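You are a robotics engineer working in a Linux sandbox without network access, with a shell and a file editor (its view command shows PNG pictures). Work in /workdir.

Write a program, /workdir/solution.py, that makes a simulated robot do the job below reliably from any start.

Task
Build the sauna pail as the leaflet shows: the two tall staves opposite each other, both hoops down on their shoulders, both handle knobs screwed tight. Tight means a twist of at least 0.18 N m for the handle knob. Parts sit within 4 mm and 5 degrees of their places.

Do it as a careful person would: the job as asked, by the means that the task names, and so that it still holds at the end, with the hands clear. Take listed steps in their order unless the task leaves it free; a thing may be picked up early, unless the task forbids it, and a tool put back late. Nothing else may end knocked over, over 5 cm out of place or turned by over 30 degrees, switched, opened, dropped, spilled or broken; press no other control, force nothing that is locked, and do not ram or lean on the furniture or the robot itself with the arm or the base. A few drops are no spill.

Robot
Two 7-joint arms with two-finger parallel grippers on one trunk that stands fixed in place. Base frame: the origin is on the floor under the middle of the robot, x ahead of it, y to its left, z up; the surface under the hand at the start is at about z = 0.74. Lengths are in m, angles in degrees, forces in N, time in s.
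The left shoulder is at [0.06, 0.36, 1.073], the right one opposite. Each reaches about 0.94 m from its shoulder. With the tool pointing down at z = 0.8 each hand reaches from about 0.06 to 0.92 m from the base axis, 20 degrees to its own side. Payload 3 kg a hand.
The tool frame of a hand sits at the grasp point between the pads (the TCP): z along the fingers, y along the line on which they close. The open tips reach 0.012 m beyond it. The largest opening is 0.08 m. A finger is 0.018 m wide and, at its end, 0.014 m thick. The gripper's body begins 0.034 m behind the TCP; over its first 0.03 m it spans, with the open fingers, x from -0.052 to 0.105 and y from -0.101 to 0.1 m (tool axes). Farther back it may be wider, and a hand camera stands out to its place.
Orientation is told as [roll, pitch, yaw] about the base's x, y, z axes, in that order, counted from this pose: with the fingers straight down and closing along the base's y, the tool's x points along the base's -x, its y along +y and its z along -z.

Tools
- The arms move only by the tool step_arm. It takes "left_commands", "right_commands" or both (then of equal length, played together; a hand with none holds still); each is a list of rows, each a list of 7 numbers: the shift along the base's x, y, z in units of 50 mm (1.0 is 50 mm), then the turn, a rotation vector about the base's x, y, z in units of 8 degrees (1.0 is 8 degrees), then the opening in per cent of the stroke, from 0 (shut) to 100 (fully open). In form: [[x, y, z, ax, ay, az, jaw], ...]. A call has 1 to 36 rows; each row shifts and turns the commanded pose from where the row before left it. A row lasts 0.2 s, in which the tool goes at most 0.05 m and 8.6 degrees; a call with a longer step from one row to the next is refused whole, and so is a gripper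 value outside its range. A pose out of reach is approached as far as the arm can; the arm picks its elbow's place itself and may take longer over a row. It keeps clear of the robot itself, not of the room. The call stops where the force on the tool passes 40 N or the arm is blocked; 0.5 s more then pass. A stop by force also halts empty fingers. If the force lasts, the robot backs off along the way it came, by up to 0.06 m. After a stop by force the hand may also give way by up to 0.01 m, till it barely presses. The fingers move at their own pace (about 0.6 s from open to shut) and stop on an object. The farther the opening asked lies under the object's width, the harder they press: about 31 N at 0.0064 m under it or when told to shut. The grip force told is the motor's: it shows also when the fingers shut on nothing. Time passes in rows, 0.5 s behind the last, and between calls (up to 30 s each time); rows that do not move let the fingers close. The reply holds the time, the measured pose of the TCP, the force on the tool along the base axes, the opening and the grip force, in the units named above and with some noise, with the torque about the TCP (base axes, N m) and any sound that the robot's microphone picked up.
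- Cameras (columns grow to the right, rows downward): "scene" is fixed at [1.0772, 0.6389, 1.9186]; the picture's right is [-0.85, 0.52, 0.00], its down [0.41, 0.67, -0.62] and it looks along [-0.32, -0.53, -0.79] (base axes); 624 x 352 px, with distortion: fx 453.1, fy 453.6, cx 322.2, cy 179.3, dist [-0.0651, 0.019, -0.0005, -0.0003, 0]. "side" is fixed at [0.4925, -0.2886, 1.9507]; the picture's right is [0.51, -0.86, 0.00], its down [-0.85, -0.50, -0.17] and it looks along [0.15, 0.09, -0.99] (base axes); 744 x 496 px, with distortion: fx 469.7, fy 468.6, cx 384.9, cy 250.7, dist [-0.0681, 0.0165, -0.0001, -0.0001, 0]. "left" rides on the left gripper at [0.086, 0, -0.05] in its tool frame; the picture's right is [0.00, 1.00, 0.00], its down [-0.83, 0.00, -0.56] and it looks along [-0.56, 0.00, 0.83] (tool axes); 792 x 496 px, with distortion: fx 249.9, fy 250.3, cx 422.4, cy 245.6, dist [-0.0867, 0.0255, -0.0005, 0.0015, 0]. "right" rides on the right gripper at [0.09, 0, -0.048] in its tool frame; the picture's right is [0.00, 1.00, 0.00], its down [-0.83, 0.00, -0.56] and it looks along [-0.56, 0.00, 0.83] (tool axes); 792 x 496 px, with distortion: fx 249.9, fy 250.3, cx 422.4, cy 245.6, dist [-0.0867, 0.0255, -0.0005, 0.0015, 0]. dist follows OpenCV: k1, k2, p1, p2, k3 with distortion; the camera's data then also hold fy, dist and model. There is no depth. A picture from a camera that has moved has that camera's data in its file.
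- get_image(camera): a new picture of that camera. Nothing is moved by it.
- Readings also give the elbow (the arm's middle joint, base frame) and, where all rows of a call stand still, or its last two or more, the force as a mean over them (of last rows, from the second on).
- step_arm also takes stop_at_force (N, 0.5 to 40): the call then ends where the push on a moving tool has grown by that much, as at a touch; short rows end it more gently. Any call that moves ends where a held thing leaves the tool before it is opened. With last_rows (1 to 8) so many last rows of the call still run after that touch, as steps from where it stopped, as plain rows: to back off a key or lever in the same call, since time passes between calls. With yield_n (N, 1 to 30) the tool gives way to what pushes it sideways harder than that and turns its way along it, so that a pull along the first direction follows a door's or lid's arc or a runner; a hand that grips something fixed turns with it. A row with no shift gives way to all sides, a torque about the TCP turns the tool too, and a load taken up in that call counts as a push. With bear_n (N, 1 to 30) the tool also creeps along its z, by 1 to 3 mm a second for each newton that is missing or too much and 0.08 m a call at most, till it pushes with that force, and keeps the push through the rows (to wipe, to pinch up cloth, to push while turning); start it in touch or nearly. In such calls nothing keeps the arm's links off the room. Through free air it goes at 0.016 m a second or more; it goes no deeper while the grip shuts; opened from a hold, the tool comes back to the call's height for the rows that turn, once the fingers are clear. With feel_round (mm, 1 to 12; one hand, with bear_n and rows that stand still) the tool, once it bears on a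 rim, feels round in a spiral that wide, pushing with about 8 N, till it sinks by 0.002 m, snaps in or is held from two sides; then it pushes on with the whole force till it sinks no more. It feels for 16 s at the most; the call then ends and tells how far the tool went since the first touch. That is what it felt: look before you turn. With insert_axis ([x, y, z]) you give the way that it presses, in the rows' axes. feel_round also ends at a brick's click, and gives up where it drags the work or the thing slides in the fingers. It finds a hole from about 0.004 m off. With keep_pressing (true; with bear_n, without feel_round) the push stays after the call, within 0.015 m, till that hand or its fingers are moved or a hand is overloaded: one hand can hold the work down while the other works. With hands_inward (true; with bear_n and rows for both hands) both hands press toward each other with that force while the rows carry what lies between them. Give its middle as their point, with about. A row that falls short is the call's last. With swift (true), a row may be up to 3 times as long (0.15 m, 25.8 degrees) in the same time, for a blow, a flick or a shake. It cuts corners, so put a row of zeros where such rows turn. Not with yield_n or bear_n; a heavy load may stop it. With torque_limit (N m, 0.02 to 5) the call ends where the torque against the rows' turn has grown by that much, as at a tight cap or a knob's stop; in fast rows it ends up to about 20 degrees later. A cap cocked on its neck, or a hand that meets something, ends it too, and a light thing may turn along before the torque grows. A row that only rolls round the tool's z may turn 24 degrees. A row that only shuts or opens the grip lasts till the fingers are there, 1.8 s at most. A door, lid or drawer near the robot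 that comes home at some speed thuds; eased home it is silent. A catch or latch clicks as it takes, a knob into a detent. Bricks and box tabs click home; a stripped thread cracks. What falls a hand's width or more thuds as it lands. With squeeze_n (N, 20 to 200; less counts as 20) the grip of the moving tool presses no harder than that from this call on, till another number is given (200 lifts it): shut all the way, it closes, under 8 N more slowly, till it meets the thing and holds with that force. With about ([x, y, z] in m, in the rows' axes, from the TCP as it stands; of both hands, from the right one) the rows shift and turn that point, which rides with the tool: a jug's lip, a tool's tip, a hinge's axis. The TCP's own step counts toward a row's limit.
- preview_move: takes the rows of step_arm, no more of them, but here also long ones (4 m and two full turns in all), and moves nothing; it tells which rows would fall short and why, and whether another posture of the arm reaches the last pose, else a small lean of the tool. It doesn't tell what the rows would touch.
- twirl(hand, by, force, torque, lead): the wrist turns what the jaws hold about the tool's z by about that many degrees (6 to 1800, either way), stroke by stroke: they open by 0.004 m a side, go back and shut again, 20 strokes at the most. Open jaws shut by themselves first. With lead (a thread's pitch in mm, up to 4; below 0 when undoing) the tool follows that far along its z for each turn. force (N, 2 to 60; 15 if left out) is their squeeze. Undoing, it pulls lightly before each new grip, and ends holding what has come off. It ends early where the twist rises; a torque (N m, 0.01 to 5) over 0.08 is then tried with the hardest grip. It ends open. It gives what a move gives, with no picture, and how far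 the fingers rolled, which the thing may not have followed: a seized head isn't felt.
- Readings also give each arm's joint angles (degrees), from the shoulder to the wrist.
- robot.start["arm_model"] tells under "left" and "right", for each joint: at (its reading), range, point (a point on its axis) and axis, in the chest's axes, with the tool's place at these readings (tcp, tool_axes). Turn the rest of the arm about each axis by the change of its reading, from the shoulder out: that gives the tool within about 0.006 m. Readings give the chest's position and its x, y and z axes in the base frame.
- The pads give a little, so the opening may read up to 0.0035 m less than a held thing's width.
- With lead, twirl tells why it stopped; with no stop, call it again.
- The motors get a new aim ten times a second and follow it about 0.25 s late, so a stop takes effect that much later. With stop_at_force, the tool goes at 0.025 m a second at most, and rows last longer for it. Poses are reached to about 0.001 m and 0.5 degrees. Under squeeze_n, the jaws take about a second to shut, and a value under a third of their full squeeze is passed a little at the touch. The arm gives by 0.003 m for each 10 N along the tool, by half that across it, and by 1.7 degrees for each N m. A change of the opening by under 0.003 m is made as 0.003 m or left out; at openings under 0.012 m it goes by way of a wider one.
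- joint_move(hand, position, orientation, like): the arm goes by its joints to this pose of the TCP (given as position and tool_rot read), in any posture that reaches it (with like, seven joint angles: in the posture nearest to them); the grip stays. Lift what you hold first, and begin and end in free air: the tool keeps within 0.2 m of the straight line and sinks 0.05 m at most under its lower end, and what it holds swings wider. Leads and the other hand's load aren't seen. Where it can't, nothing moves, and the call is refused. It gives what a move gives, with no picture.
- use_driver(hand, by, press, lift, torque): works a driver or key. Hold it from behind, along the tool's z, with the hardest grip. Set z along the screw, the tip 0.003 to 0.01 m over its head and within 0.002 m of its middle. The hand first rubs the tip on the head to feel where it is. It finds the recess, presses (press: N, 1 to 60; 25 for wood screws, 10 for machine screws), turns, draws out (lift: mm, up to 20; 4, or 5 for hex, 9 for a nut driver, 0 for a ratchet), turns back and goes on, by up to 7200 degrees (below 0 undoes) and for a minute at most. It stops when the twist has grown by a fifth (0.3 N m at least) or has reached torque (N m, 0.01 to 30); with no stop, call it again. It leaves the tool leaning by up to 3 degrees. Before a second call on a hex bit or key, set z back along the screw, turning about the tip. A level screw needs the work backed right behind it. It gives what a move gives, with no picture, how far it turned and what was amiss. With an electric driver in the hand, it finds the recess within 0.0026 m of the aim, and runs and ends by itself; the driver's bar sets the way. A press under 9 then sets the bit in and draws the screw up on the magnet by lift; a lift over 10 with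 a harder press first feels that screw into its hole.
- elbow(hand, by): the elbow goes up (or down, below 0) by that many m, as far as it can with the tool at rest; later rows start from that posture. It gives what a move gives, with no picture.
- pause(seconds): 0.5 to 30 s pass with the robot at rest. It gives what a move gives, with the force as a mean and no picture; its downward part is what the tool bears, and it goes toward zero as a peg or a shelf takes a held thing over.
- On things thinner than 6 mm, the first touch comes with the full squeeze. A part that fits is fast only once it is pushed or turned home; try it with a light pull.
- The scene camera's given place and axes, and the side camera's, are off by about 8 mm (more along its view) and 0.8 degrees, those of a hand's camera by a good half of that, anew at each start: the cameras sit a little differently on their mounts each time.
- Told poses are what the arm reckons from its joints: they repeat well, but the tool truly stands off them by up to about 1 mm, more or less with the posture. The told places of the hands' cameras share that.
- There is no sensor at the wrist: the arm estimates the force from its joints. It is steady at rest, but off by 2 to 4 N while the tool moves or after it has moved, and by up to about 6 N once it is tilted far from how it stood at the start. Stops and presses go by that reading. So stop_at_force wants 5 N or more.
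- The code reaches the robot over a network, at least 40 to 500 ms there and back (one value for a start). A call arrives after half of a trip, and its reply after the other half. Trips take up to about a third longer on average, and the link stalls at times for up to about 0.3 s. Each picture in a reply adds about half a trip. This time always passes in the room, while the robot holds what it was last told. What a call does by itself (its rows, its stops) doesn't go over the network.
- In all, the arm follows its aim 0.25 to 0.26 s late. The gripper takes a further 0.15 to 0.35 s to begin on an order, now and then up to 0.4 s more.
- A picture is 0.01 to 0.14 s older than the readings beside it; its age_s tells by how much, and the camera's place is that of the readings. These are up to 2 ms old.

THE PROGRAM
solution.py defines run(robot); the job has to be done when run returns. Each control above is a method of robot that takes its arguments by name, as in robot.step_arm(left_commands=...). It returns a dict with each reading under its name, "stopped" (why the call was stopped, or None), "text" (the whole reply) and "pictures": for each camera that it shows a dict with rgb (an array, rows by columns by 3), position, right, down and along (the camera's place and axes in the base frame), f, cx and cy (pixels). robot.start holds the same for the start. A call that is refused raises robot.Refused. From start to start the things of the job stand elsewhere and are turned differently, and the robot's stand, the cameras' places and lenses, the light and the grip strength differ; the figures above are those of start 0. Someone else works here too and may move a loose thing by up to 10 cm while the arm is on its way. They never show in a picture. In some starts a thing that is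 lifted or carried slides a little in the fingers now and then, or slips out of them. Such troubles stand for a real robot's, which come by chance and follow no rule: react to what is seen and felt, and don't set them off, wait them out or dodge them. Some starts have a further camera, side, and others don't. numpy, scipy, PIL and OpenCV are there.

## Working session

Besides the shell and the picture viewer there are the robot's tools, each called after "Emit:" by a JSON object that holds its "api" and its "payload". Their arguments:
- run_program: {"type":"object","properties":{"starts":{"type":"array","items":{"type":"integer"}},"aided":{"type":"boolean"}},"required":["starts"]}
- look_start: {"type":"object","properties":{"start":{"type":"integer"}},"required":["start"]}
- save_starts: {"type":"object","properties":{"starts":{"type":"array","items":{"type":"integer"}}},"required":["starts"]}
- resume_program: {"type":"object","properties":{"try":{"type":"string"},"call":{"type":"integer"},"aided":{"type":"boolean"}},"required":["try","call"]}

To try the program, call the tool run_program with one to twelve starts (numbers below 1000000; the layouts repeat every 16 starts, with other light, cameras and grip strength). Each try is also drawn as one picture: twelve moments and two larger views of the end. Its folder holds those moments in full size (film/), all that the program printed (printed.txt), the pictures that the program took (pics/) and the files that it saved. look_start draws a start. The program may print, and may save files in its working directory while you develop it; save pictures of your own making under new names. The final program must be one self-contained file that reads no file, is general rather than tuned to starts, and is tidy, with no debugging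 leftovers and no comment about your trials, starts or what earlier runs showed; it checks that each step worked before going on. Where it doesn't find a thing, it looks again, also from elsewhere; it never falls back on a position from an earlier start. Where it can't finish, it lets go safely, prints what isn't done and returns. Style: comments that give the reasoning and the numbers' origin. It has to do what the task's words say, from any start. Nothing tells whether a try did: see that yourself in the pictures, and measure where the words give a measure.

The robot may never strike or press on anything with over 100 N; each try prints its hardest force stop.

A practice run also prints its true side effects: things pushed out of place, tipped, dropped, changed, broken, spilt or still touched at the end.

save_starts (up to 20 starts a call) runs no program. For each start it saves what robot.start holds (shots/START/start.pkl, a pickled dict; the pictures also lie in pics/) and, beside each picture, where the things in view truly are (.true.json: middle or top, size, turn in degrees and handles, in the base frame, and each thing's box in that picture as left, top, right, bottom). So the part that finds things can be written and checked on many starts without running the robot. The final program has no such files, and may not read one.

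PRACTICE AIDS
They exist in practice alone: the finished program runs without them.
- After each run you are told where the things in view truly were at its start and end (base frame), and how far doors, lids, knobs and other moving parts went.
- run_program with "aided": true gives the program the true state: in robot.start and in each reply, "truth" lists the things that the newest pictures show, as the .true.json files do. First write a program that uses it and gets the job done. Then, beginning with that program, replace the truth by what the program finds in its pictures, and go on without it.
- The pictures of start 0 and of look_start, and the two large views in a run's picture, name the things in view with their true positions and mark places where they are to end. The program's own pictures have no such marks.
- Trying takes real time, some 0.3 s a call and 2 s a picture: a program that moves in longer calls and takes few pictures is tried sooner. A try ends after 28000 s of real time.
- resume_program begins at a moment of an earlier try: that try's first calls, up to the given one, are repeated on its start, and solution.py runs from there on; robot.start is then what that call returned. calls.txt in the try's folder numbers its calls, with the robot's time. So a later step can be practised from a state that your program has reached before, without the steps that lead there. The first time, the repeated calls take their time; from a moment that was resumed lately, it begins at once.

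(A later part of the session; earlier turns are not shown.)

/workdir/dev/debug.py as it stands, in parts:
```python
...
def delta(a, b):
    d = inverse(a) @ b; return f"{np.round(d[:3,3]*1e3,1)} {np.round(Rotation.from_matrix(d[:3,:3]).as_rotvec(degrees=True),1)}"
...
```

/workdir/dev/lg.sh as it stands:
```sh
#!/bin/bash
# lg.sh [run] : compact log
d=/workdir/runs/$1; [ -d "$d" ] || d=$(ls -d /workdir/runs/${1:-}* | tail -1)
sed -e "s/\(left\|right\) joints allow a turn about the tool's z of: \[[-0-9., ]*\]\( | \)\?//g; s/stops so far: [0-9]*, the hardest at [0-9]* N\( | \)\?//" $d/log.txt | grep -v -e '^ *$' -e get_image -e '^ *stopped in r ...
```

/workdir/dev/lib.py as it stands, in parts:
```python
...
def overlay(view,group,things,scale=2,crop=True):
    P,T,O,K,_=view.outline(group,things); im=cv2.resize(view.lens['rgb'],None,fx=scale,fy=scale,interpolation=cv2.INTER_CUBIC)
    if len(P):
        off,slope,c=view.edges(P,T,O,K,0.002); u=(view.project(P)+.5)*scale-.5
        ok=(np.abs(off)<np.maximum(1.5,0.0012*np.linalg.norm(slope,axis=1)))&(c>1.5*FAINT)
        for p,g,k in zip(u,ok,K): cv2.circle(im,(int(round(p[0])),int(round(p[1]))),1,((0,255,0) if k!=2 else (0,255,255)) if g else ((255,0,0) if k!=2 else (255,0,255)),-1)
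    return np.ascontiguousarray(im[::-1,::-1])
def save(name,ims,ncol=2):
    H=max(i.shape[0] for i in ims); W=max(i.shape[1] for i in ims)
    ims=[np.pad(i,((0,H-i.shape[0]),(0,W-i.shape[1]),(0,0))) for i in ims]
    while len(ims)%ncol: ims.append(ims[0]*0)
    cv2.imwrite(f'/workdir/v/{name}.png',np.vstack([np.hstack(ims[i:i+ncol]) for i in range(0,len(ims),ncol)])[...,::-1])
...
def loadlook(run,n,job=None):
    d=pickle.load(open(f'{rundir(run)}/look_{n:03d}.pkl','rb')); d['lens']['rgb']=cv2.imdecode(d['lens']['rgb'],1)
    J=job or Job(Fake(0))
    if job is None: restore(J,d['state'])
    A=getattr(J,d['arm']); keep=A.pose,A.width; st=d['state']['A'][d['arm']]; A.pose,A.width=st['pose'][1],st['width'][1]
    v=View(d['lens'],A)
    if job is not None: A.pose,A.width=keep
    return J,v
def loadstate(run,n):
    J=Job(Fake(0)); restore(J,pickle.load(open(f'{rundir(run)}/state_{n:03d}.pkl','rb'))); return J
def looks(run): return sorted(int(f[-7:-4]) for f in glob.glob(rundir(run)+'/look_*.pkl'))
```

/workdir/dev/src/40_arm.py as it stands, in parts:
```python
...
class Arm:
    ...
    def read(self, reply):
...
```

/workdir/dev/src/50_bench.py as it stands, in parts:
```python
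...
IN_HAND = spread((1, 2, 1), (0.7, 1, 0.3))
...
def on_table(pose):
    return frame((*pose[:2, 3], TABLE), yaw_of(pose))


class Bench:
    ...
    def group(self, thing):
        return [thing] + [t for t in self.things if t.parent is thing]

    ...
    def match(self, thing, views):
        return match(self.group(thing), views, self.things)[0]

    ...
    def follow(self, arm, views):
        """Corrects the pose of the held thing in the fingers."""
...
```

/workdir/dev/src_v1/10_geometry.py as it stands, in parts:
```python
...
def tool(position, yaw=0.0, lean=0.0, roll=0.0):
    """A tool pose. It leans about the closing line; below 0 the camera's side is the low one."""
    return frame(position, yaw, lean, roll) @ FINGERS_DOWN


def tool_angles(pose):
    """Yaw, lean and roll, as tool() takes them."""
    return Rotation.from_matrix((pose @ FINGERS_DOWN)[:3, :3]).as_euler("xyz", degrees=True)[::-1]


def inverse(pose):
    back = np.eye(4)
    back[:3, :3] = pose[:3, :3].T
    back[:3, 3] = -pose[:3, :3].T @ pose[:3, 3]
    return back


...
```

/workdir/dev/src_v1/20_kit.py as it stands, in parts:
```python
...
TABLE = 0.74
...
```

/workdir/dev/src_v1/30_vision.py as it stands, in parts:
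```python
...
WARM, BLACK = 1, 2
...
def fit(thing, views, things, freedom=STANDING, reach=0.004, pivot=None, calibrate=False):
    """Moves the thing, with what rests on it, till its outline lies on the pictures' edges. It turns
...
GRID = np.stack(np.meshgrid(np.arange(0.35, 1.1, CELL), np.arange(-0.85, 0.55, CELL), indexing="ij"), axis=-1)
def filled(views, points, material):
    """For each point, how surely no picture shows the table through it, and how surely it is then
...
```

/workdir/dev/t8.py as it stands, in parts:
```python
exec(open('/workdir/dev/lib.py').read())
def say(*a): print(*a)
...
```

View /workdir/v/a.png

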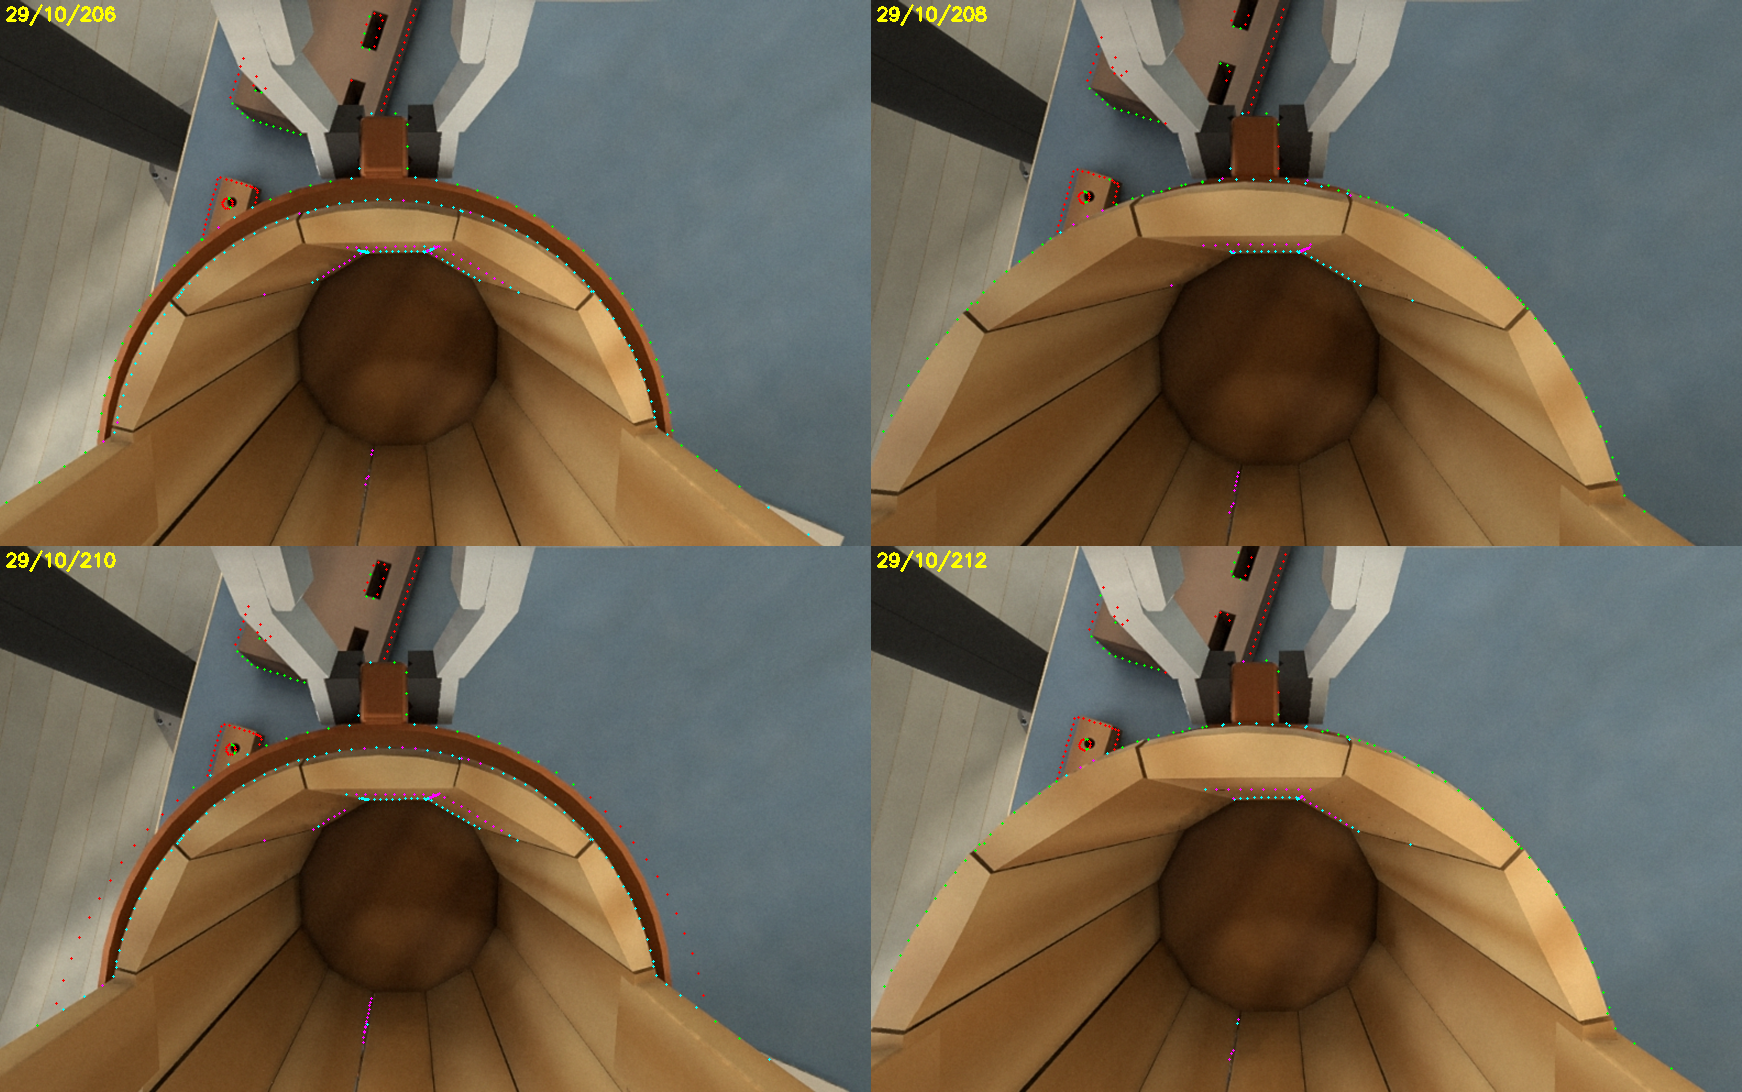

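```bash
cd /workdir; for k in 0 6 7 10; do echo == $k;  dev/lg.sh 029_start$k | grep -e 'knob touch' -e 'knob depth' -e 'knob seen' -e 'knob twist' -e twirl| sed 's/ > //; s/{.*}//; s/ r=.*stop/ stop/' | cut -c1-130; done; dev/lg.sh 029_start7 | grep -B24 -A12 'knob depth 0.1' | grep -v arrived | cut -c1-170
```

```text
== 0
knob touch [0.2 8. 0.9] [0.1 0.2 -0.1]
knob touch [-0. 2.1 -2.] [-0.1 0.1 0.4]
knob depth 2.8
#270 t=749.9 twirl right rows=0  p=[0.672, -0.2246, 0.996] r=[-0.4, -0.8, -86.3] F=[0.5, -1.6, 0.2] w=0.0456 g=0.0
#271 t=819.3 twirl right rows=0  p=[0.6727, -0.224, 0.9936] r=[-0.1, -0.5, -86.8] F=[-0.2, 0.0, 0.1] w=0.0462 g=0.1
#272 t=856.9 twirl right rows=0  p=[0.6738, -0.2244, 0.9931] stop=the twist at the wrist rose to the torque asked for
knob seen 0.82 [-0.7 -0.9 0.7] [0. -0. -4.2]
knob twist 0.29
knob touch [-6. 2.9 1.2] [0.4 -0.1 -0.1]
knob touch [-0.1 0.1 -1.7] [-0.2 -0.1 0.2]
knob depth 3.2
#296 t=960.0 twirl right rows=0  p=[0.8049, -0.1362, 0.9971] r=[0.4, 0.2, -85.8] F=[-0.7, -0.9, 2.5] w=0.0456 g=0.0
#297 t=1028.8 twirl right rows=0  p=[0.8044, -0.136, 0.9957] r=[0.2, -0.4, -86.4] F=[2.2, -1.5, 1.0] w=0.0454 g=0.1
#298 t=1079.5 twirl right rows=0  p=[0.8044, -0.1359, 0.9952] stop=the twist at the wrist rose to the torque asked for
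#304 t=1094.8 twirl right rows=0  p=[0.738, -0.1791, 1.0405] stop=the jaws are shut, and hold nothing
knob seen 0.78 [-0.9 -0.5 -1.8] [0. -0. 21.9]
knob twist 0.26
== 6
knob touch [5.4 1.6 0.2] [0.3 0.3 -0.]
knob touch [0.2 -2.8 -2.6] [0.1 0.3 0.]
knob depth 2.9
#283 t=843.5 twirl right rows=0  p=[0.655, -0.2181, 0.9969] r=[0.4, 0.4, -87.7] F=[-0.2, -0.1, -0.5] w=0.0455 g=0.0
#284 t=913.7 twirl right rows=0  p=[0.6548, -0.2185, 0.9955] r=[1.0, 0.2, -88.1] F=[1.6, -2.4, -0.8] w=0.0455 g=0.0
#285 t=951.6 twirl right rows=0  p=[0.655, -0.2182, 0.996] stop=the twist at the wrist rose to the torque asked for
knob seen 0.91 [0.1 0.2 -0.2] [-0. -0. -0.9]
knob twist 0.31
knob touch [0.8 6.1 0.7] [-0.2 -0.2 -0.1]
knob touch [1. 0.4 -2.2] [-0.1 -0.1 -0.1]
knob depth 3.0
#318 t=1072.2 twirl right rows=0  p=[0.8047, -0.1561, 0.9978] r=[-0.5, -0.2, -88.1] F=[0.5, -2.6, -1.3] w=0.0455 g=0.0
#319 t=1144.9 twirl right rows=0  p=[0.8042, -0.1565, 0.9958] r=[0.1, 0.2, -88.3] F=[1.3, -0.3, -0.9] w=0.0455 g=0.1
#320 t=1196.9 twirl right rows=0  p=[0.8032, -0.1582, 0.9954] stop=the twist at the wrist rose to the torque asked for
knob seen 0.91 [-0.8 -1.3 0.3] [0. -0. 1.5]
knob twist 0.29000000000000004
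== 7
knob touch [5.9 4.3 0.7] [0.2 0.7 0.1]
knob touch [1.8 1.5 0.7] [0.4 -0. 0.1]
knob depth 0.1
#277 t=826.9 twirl right rows=0  p=[0.6592, -0.2165, 0.9955] r=[0.0, 0.2, -85.4] F=[0.6, -0.7, 0.1] w=0.0456 g=0.0
#278 t=896.5 twirl right rows=0  p=[0.6595, -0.2172, 0.9933] r=[0.4, 0.6, -85.7] F=[0.4, -3.5, -0.1] w=0.0456 g=0.1
#279 t=936.1 twirl right rows=0  p=[0.6595, -0.2165, 0.9924] stop=the twist at the wrist rose to the torque asked for
knob seen 0.86 [-1. -0.3 0.8] [-0. -0. 46.8]
knob twist 0.30000000000000004
knob touch [-5.5 -2.9 -0.] [0.6 -0.2 -0.]
knob touch [-0.6 -0.4 -3.] [0. -0.1 -0.]
knob depth 3.1
#309 t=1053.6 twirl right rows=0  p=[0.8133, -0.176, 0.995] r=[-0.1, 0.4, -95.5] F=[0.2, -1.1, -0.1] w=0.0461 g=0.2
#310 t=1125.3 twirl right rows=0  p=[0.813, -0.1762, 0.9916] r=[0.1, 0.1, -96.0] F=[0.1, -1.5, 0.4] w=0.0469 g=0.0
#311 t=1177.0 twirl right rows=0  p=[0.8128, -0.1771, 0.9907] stop=the twist at the wrist rose to the torque asked for
knob seen 0.94 [-0.3 0.5 -0.4] [0. 0. 2.4]
knob twist 0.25
== 10
knob touch [-3. 5.6 0.8] [0.3 0.5 -0.2]
knob touch [-2.9 -0.2 -2.2] [0.1 0.1 0.3]
knob depth 3.1
#374 t=988.9 twirl right rows=0  p=[0.6638, -0.2334, 0.9965] r=[-0.4, 0.1, -92.0] F=[-0.7, 0.2, 0.3] w=0.0456 g=0.2
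#375 t=1059.7 twirl right rows=0  p=[0.6635, -0.2341, 0.9964] r=[0.2, 0.7, -92.4] F=[-0.3, 0.1, -0.5] w=0.0456 g=0.0
#376 t=1097.9 twirl right rows=0  p=[0.664, -0.2352, 0.9959] stop=the twist at the wrist rose to the torque asked for
knob seen 0.95 [-0.6 -0. 0.7] [-0. 0. 3.3]
knob twist 0.28
knob touch [0.6 6.1 0.7] [-0.2 -0.3 0.1]
knob touch [-0.2 -0.2 -2.2] [-0.1 -0.1 0.1]
knob depth 3.0
#409 t=1226.2 twirl right rows=0  p=[0.8166, -0.1867, 0.9973] r=[0.6, 0.2, -92.1] F=[-0.6, 0.4, -0.4] w=0.0456 g=0.0
#410 t=1296.1 twirl right rows=0  p=[0.8148, -0.1863, 0.9955] r=[0.4, -0.7, -92.7] F=[-0.1, -0.6, 0.9] w=0.0456 g=0.0
#411 t=1348.2 twirl right rows=0  p=[0.8156, -0.1867, 0.9945] stop=the twist at the wrist rose to the torque asked for
knob seen 0.93 [-1.1 -1. 1.] [0. -0. 5.7]
knob twist 0.29
 > track knob ok 1.00 n=61 moved [0.9 0.5 0.2] [0. 0. 0.9] -> knob [575. -368. 740.2] yaw -0.8 tilt 0.0
#262 t=734.9 right rows=9 p=[0.5756, -0.368, 0.7552] r=[0.0, -0.2, -60.8] F=[-0.2, -0.1, 2.3] w=0.0502 g=0.0
#263 t=736.6 right rows=2 p=[0.5756, -0.3679, 0.7554] r=[0.0, -0.2, -60.8] F=[-0.2, -0.2, 2.4] w=0.0292 g=39.4
#264 t=744.7 right rows=36 p=[0.6744, -0.2699, 0.9992] r=[0.0, -0.1, 170.4] F=[1.4, -2.9, 1.0] w=0.0292 g=38.8
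#265 t=746.4 right rows=5 p=[0.6842, -0.2452, 1.0226] r=[0.0, 0.0, -165.6] F=[0.3, -1.6, -0.4] w=0.0292 g=38.8
 > follow knob ok 0.97 n=35 in hand [-0.2 -0.8 0.2] [0. -0.1 -0.]
#267 t=748.6 right rows=5 p=[0.665, -0.1783, 1.022] r=[-0.2, -0.3, -165.2] F=[0.2, -2.4, 0.4] w=0.0292 g=38.4
 > follow knob ok 0.94 n=34 in hand [-0.1 -0.8 0.2] [0. 0. -0.]
 > track pail ok 0.88 n=421 moved [-0. 0. -0.8] [-0.1 -0.1 0.] -> pail [736.3 -195.4 740.] yaw 14.7 tilt 0.1
 > track tall stave ok 0.92 n=46 moved [-0. -0. 0.4] [-0.1 0.3 0.1] -> tall stave [659.4 -215.5 767.6] yaw -165.5 tilt 0.4
#269 t=751.7 right rows=5 p=[0.6581, -0.2172, 1.0081] r=[0.2, 0.0, -165.2] F=[0.9, -1.2, 1.4] w=0.0292 g=39.5
 > follow knob ok 0.92 n=27 in hand [0. -0.7 0.2] [0.1 0.1 -0.]
#271 t=754.6 right rows=9 touch p=[0.6605, -0.2219, 1.0013] r=[-0.1, 0.7, -165.2] F=[-0.3, -1.9, 1.3] w=0.0292 g=39.3 stop=row 9: TOUCH
#272 t=756.2 right rows=4 {'bear_n': 6} p=[0.6604, -0.222, 1.0012] r=[-0.5, 0.6, -165.2] F=[0.1, -1.2, 5.4] w=0.0292 g=39.3
 > knob touch [5.9 4.3 0.7] [0.2 0.7 0.1]
#273 t=757.5 right rows=3 p=[0.6593, -0.2215, 1.0031] r=[-0.5, 0.4, -165.2] F=[2.4, 0.5, -1.8] w=0.0292 g=38.7
 > follow knob ok 0.95 n=28 in hand [0. -0.8 0.2] [0.1 0.2 -0.]
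#275 t=760.2 right rows=8 touch p=[0.6583, -0.2174, 1.0011] r=[0.2, 0.3, -165.3] F=[0.9, -2.1, 1.7] w=0.0292 g=38.8 stop=row 8: TOUCH
#276 t=762.0 right rows=4 {'bear_n': 6} p=[0.6587, -0.2171, 1.0011] r=[0.2, 0.5, -165.2] F=[0.4, -2.4, 6.0] w=0.0292 g=38.9
 > knob touch [1.8 1.5 0.7] [0.4 -0. 0.1]
 > knob depth 0.1
#277 t=826.9 twirl right rows=0 {'by': 1800, 'force': 15, 'torque': 0.12, 'lead': 1.0} p=[0.6592, -0.2165, 0.9955] r=[0.0, 0.2, -85.4] F=[0.6, -0.7, 0.1] w=0.0456 g=0.0
 fingers rolled: 1000.0 | strokes: 6
#278 t=896.5 twirl right rows=0 {'by': 1800, 'force': 15, 'torque': 0.12, 'lead': 1.0} p=[0.6595, -0.2172, 0.9933] r=[0.4, 0.6, -85.7] F=[0.4, -3.5, -0.1] w=0.0456 g=0.1
 fingers rolled: 900.0 | strokes: 6
#279 t=936.1 twirl right rows=0 {'by': 1800, 'force': 15, 'torque': 0.12, 'lead': 1.0} p=[0.6595, -0.2165, 0.9924] r=[0.1, 0.0, -3.1] F=[0.8, -0.5, -1.5] w=0.0456 g=0.1 s
 fingers rolled: 313.0 | strokes: 4 | stopped: the twist at the wrist rose to the torque asked for
#280 t=937.2 right rows=2 p=[0.6595, -0.2165, 0.9925] r=[0.1, 0.0, -3.1] F=[0.7, -0.6, -1.5] w=0.0456 g=0.0
#281 t=939.3 right rows=7 p=[0.6596, -0.2165, 1.0073] r=[0.1, 0.0, -3.1] F=[1.0, -3.3, -0.9] w=0.0456 g=0.0
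 > track pail ok 0.78 n=336 moved [-0.2 -0.2 0.1] [0. 0. 0.1] -> pail [736.1 -195.6 740.1] yaw 14.8 tilt 0.1
 > knob seen 0.86 [-1. -0.3 0.8] [-0. -0. 46.8]
#283 t=945.1 right rows=21 p=[0.6586, -0.2151, 0.992] r=[-0.1, -0.2, 104.3] F=[-0.4, -1.3, 2.8] w=0.0456 g=0.1
#284 t=947.1 right rows=2 p=[0.6586, -0.215, 0.9922] r=[-0.1, -0.2, 104.3] F=[-0.4, -0.8, 2.4] w=0.0286 g=38.5
```

```bash
cd /workdir; rm -rf dev/src_v2; cp -r dev/src dev/src_v2; cat > dev/reg.py <<'E'
# regression over saved looks: reg.py out run starts
import sys,os; os.environ['OMP_NUM_THREADS']='1'; os.environ['OPENBLAS_NUM_THREADS']='1'
exec(open('/workdir/dev/lib.py').read()); cv2.setNumThreads(1)
def say(*a): pass
out=open(sys.argv[1],'w'); run=int(sys.argv[2])
for k in map(int,sys.argv[3].split(',')):
    for n in looks((run,k)):
        if n<19: continue
        J,v=loadlook((run,k),n); A=v.arm; s=f'{k} {n} '
        if A.held is None: continue
        t=time.time(); g=A.grasp; b=A.held.local
        ok=J.follow(A,[v]); m=match([A.held],[v],J.things)
        s+=f'{A.held.name.replace(" ","_")} {ok} {m[0]:.2f} {m[1]:.0f} {"SLID" if g is not A.grasp else "-"} {delta(inverse(A.grip.pose),A.held.local)} | '
        if np.linalg.norm((A.position-J.pail.position)[:2])<0.13:
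            b=J.pail.pose; J.pail.pose=on_table(b); fit(J.pail,[v],J.things); m=match(J.group(J.pail),[v],J.things)
            s+=f'pail {m[0]:.2f} {m[1]:.0f} {delta(b,J.pail.pose)}'
        print(s,f'{time.time()-t:.1f}s',file=out,flush=True)
E
(python dev/reg.py v/r0a.txt 29 0,5,11,7 & python dev/reg.py v/r0b.txt 29 10,6,1 ; wait); wc -l v/r0?.txt; cat v/r0?.txt | awk '$5<0.75 && $6>0' | cut -c1-150 | head -50
```

```text
  214 v/r0a.txt
  247 v/r0b.txt
  461 total
0 56 short_stave False 0.44 39 - [0. 0. 0.] [0. 0. 0.] | pail 0.99 273 [ 0.1  0.9 -0.5] [0.1 0.  0.2] 0.3s
0 60 short_stave True 0.73 40 - [ 0.9 -0.4  0.2] [-0.1 -0.3 -0.1] | pail 0.99 218 [-0.  -0.4  0.2] [-0.1 -0.  -0. ] 0.3s
5 44 tall_stave False 0.34 78 - [0. 0. 0.] [0. 0. 0.] | pail 0.97 176 [-0.8 -0.5 -0.1] [-0.   0.1  0. ] 0.3s
5 46 tall_stave False 0.31 77 - [0. 0. 0.] [0. 0. 0.] | pail 0.96 183 [-0.1 -0.   0.1] [-0. -0.  0.] 0.3s
5 48 tall_stave False 0.28 77 - [0. 0. 0.] [0. 0. 0.] | pail 0.96 185 [ 0.1  0.1 -0. ] [-0.  0. -0.] 0.3s
11 107 short_stave False 0.64 38 - [0. 0. 0.] [0. 0. 0.] | pail 0.85 146 [ 0.2 -0.  -0.5] [ 0.  -0.  -0.4] 0.3s
11 122 short_stave True 0.74 44 - [ 0.6 -1.4 -0.5] [-0.4 -0.1 -0.1] | pail 0.67 134 [ 0.2  0.5 -0.3] [ 0.  -0.1  0.2] 0.3s
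7 125 short_stave True 0.74 50 - [ 0.5  0.1 -0.7] [ 0.1  0.1 -0.1] | pail 0.94 301 [-0.3 -0.6  0.8] [ 0.  -0.1 -0.3] 0.3s
10 220 wide_hoop True 0.65 6 - [-3.   2.6  9.2] [ 0.2  5.  -0.1] | pail 0.90 80 [ 0.3 -0.7 -0.3] [0.2 0.1 0.9] 0.1s
10 263 wide_hoop False 0.64 4 - [-5.3  1.8 16.1] [-0.1  6.9 -0.2] | pail 0.98 49 [-0.   4.   0.6] [0.3 0.1 0.4] 0.1s
10 267 wide_hoop False 0.24 6 - [-5.3  1.8 16.1] [-0.1  6.9 -0.2] | pail 0.98 53 [-0.3  3.   0.1] [ 0.3  0.2 -0.2] 0.1s
10 271 wide_hoop True 0.71 4 - [-5.2  1.5 16.2] [-0.1  6.9 -0.2] | pail 0.93 56 [-0.2  1.1  0. ] [0.4 0.1 0.4] 0.1s
10 275 wide_hoop True 0.71 4 - [-5.2  1.4 16.1] [-0.1  6.9 -0.2] | pail 0.96 53 [-0.2  0.8 -0.4] [ 0.4  0.1 -0.2] 0.1s
10 279 wide_hoop True 0.74 5 - [-5.2  1.6 16.2] [-0.1  6.9 -0.3] | pail 0.93 57 [-0.3  1.1 -0. ] [0.5 0.2 0.5] 0.1s
10 288 wide_hoop True 0.71 4 - [-5.2  1.5 16.1] [-0.1  6.9 -0.2] | pail 0.98 59 [-0.4 -0.5  0.5] [ 0.   0.1 -0.9] 0.1s
10 292 wide_hoop True 0.71 4 - [-5.2  1.5 16.1] [-0.1  6.9 -0.2] | pail 0.95 60 [-0.5 -0.4  0.2] [ 0.1  0.1 -0.9] 0.1s
6 200 wide_hoop True 0.71 5 - [-0.1 -0.7  0.1] [ 0.1  0.1 -0. ] | pail 0.91 80 [-0.2 -0.1  0.3] [ 0.1  0.1 -0.2] 0.1s
```

```bash
cd /workdir; cat > dev/t9.py <<'E'
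exec(open('/workdir/dev/lib.py').read())
ims=[]
for k,n in ((0,56),(0,60),(11,107),(11,122)):
    J,v=loadlook((29,k),n); A=v.arm; T=A.held; pivot=tool(A.position,tool_angles(A.pose)[0]); T.local=A.grasp
    print(k,n,'mount',delta(np.eye(4),A.mount),np.round(tool_angles(A.grip.pose)))
    fit(T,[v],J.things,IN_HAND,0.004,pivot); print(match([T],[v],J.things),delta(A.grasp,T.local))
    im=overlay(v,[T],J.things,2); ims.append(im[50:850,560:960])
save('a',ims,4)
E
python dev/t9.py; cat v/r0?.txt | awk '$3=="short_stave"' | sed 's/[][]/ /g' | awk '{s[$1]+=$8*0+$9; x[$1]+=$8; n[$1]++} END{for(k in n) print k, n[k], x[k]/n[k], s[k]/n[k]}'
```

```text
0 56 mount [-2.8 10.2  1.4] [ 0.3 -0.1  0.1] [-90. -30.   0.]
(np.float64(0.610062893081761), np.float64(39.75)) [ 0.6 -0.3  0.2] [ 0.   0.5 -0.1]
0 60 mount [-2.8 10.2  1.4] [ 0.3 -0.1  0.1] [-90. -30.   0.]
(np.float64(0.7341772151898734), np.float64(39.5)) [ 0.9 -0.4  0.2] [-0.1 -0.3 -0.1]
11 107 mount [ 2.9  0.2 19.2] [0.1 0.  0.1] [-90. -30.   0.]
(np.float64(0.6158940397350994), np.float64(37.75)) [ 0.4  0.2 -0.8] [ 0.2  0.1 -0.1]
11 122 mount [ 2.9  0.2 19.2] [0.1 0.  0.1] [-90. -14.   0.]
(np.float64(0.7443181818181818), np.float64(44.0)) [ 0.6 -1.4 -0.5] [-0.4 -0.1 -0.1]
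0 30 -0.0366667 0.233333
1 30 -0.596667 0.0666667
6 32 -0.61875 0.759375
7 30 -0.03 -0.35
10 30 -0.383333 -0.396667
11 33 -0.209091 0.0363636
```

View /workdir/v/a.png

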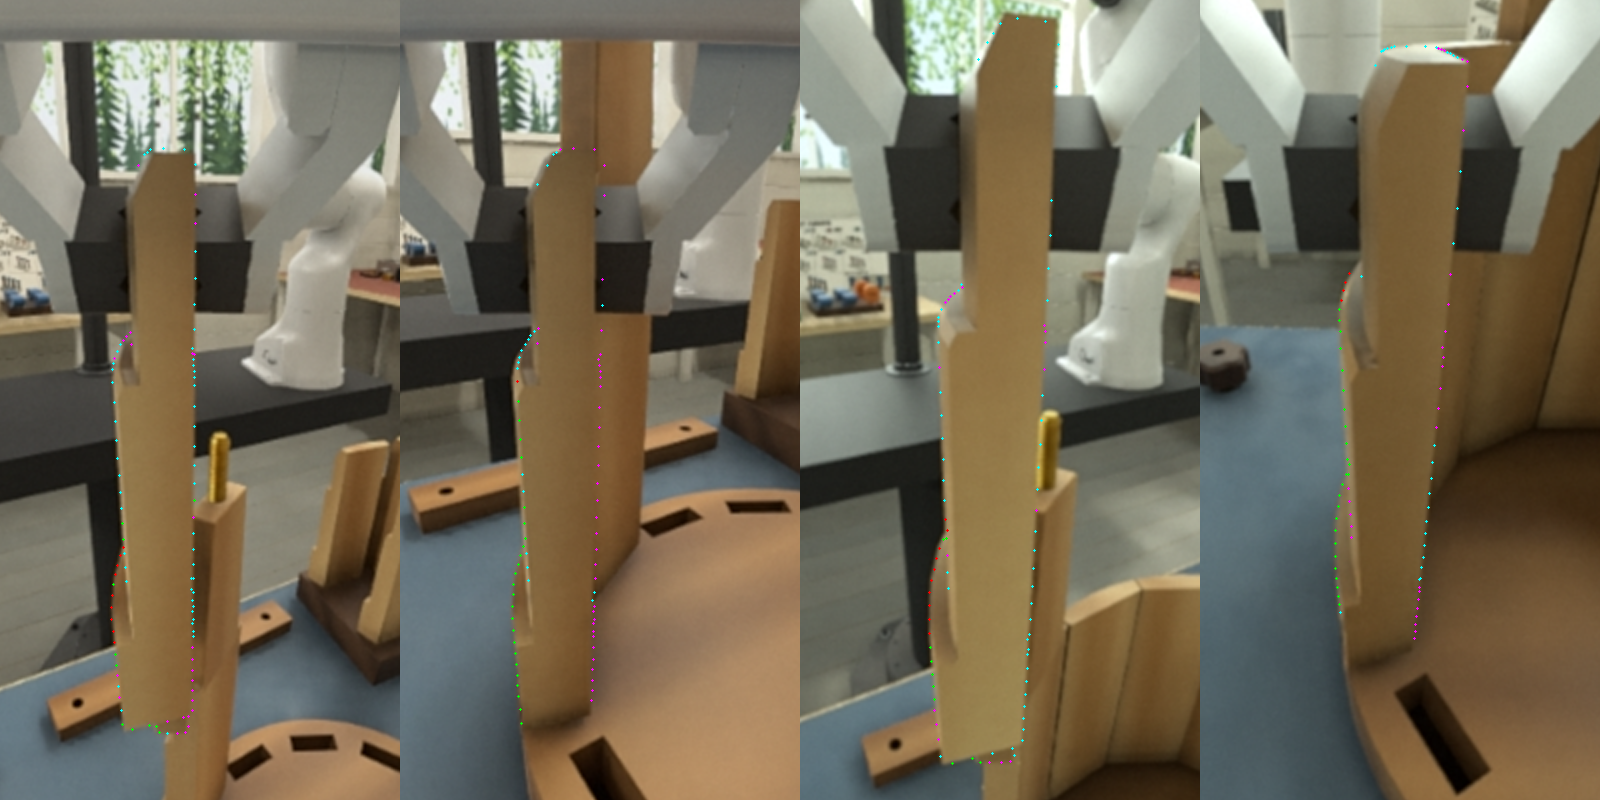

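```bash
cd /workdir; cat > dev/t9.py <<'E'
exec(open('/workdir/dev/lib.py').read())
for k in (0,1,2,3,5,6,7,8,9,10,11,12):
    J=loadstate((29,k),18); vs=[loadlook((29,k),n,J)[1] for n in looks((29,k))[:4]]
    P=np.dstack([GRID,np.full(GRID.shape[:2],TABLE)])
    solid,_=filled(vs,P,WARM); m=(solid<0.3).astype(np.uint8); m=cv2.morphologyEx(m,cv2.MORPH_OPEN,np.ones((5,5)))
    n,l,st,_=cv2.connectedComponentsWithStats(m); b=1+st[1:,4].argmax(); pts=GRID[l==b]
    print(k,pts.min(0).round(3),pts.max(0).round(3),'near edge at y=-.7,.3:',[pts[abs(pts[:,1]-y)<.02,0].min().round(3) for y in (-.72,.3)],'area',np.round(J.area,3).tolist())
E
python dev/t9.py
```

```text
0 [ 0.526 -0.838] [1.1   0.442] near edge at y=-.7,.3: [np.float64(0.528), np.float64(0.53)] area [[0.541, -0.666], [0.911, 0.266]]
1 [ 0.528 -0.842] [1.1  0.44] near edge at y=-.7,.3: [np.float64(0.528), np.float64(0.53)] area [[0.538, -0.69], [1.007, 0.27]]
2 [ 0.528 -0.842] [1.1  0.44] near edge at y=-.7,.3: [np.float64(0.528), np.float64(0.53)] area [[0.544, -0.645], [0.918, 0.241]]
3 [ 0.526 -0.844] [1.1   0.444] near edge at y=-.7,.3: [np.float64(0.526), np.float64(0.528)] area [[0.537, -0.638], [0.994, 0.255]]
5 [ 0.526 -0.844] [1.1   0.446] near edge at y=-.7,.3: [np.float64(0.528), np.float64(0.528)] area [[0.549, -0.628], [0.951, 0.292]]
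6 [ 0.53  -0.844] [1.1   0.444] near edge at y=-.7,.3: [np.float64(0.53), np.float64(0.53)] area [[0.544, -0.658], [1.003, 0.276]]
7 [ 0.526 -0.84 ] [1.1   0.442] near edge at y=-.7,.3: [np.float64(0.526), np.float64(0.528)] area [[0.537, -0.622], [0.972, 0.283]]
8 [ 0.528 -0.838] [1.1   0.444] near edge at y=-.7,.3: [np.float64(0.528), np.float64(0.528)] area [[0.541, -0.686], [0.992, 0.248]]
9 [ 0.528 -0.838] [1.1   0.444] near edge at y=-.7,.3: [np.float64(0.528), np.float64(0.53)] area [[0.534, -0.668], [0.928, 0.27]]
10 [ 0.526 -0.842] [1.1   0.448] near edge at y=-.7,.3: [np.float64(0.526), np.float64(0.528)] area [[0.548, -0.672], [0.954, 0.247]]
11 [ 0.528 -0.838] [1.1  0.44] near edge at y=-.7,.3: [np.float64(0.528), np.float64(0.53)] area [[0.549, -0.653], [0.959, 0.278]]
12 [ 0.528 -0.84 ] [1.1  0.44] near edge at y=-.7,.3: [np.float64(0.528), np.float64(0.53)] area [[0.543, -0.679], [0.917, 0.291]]
```

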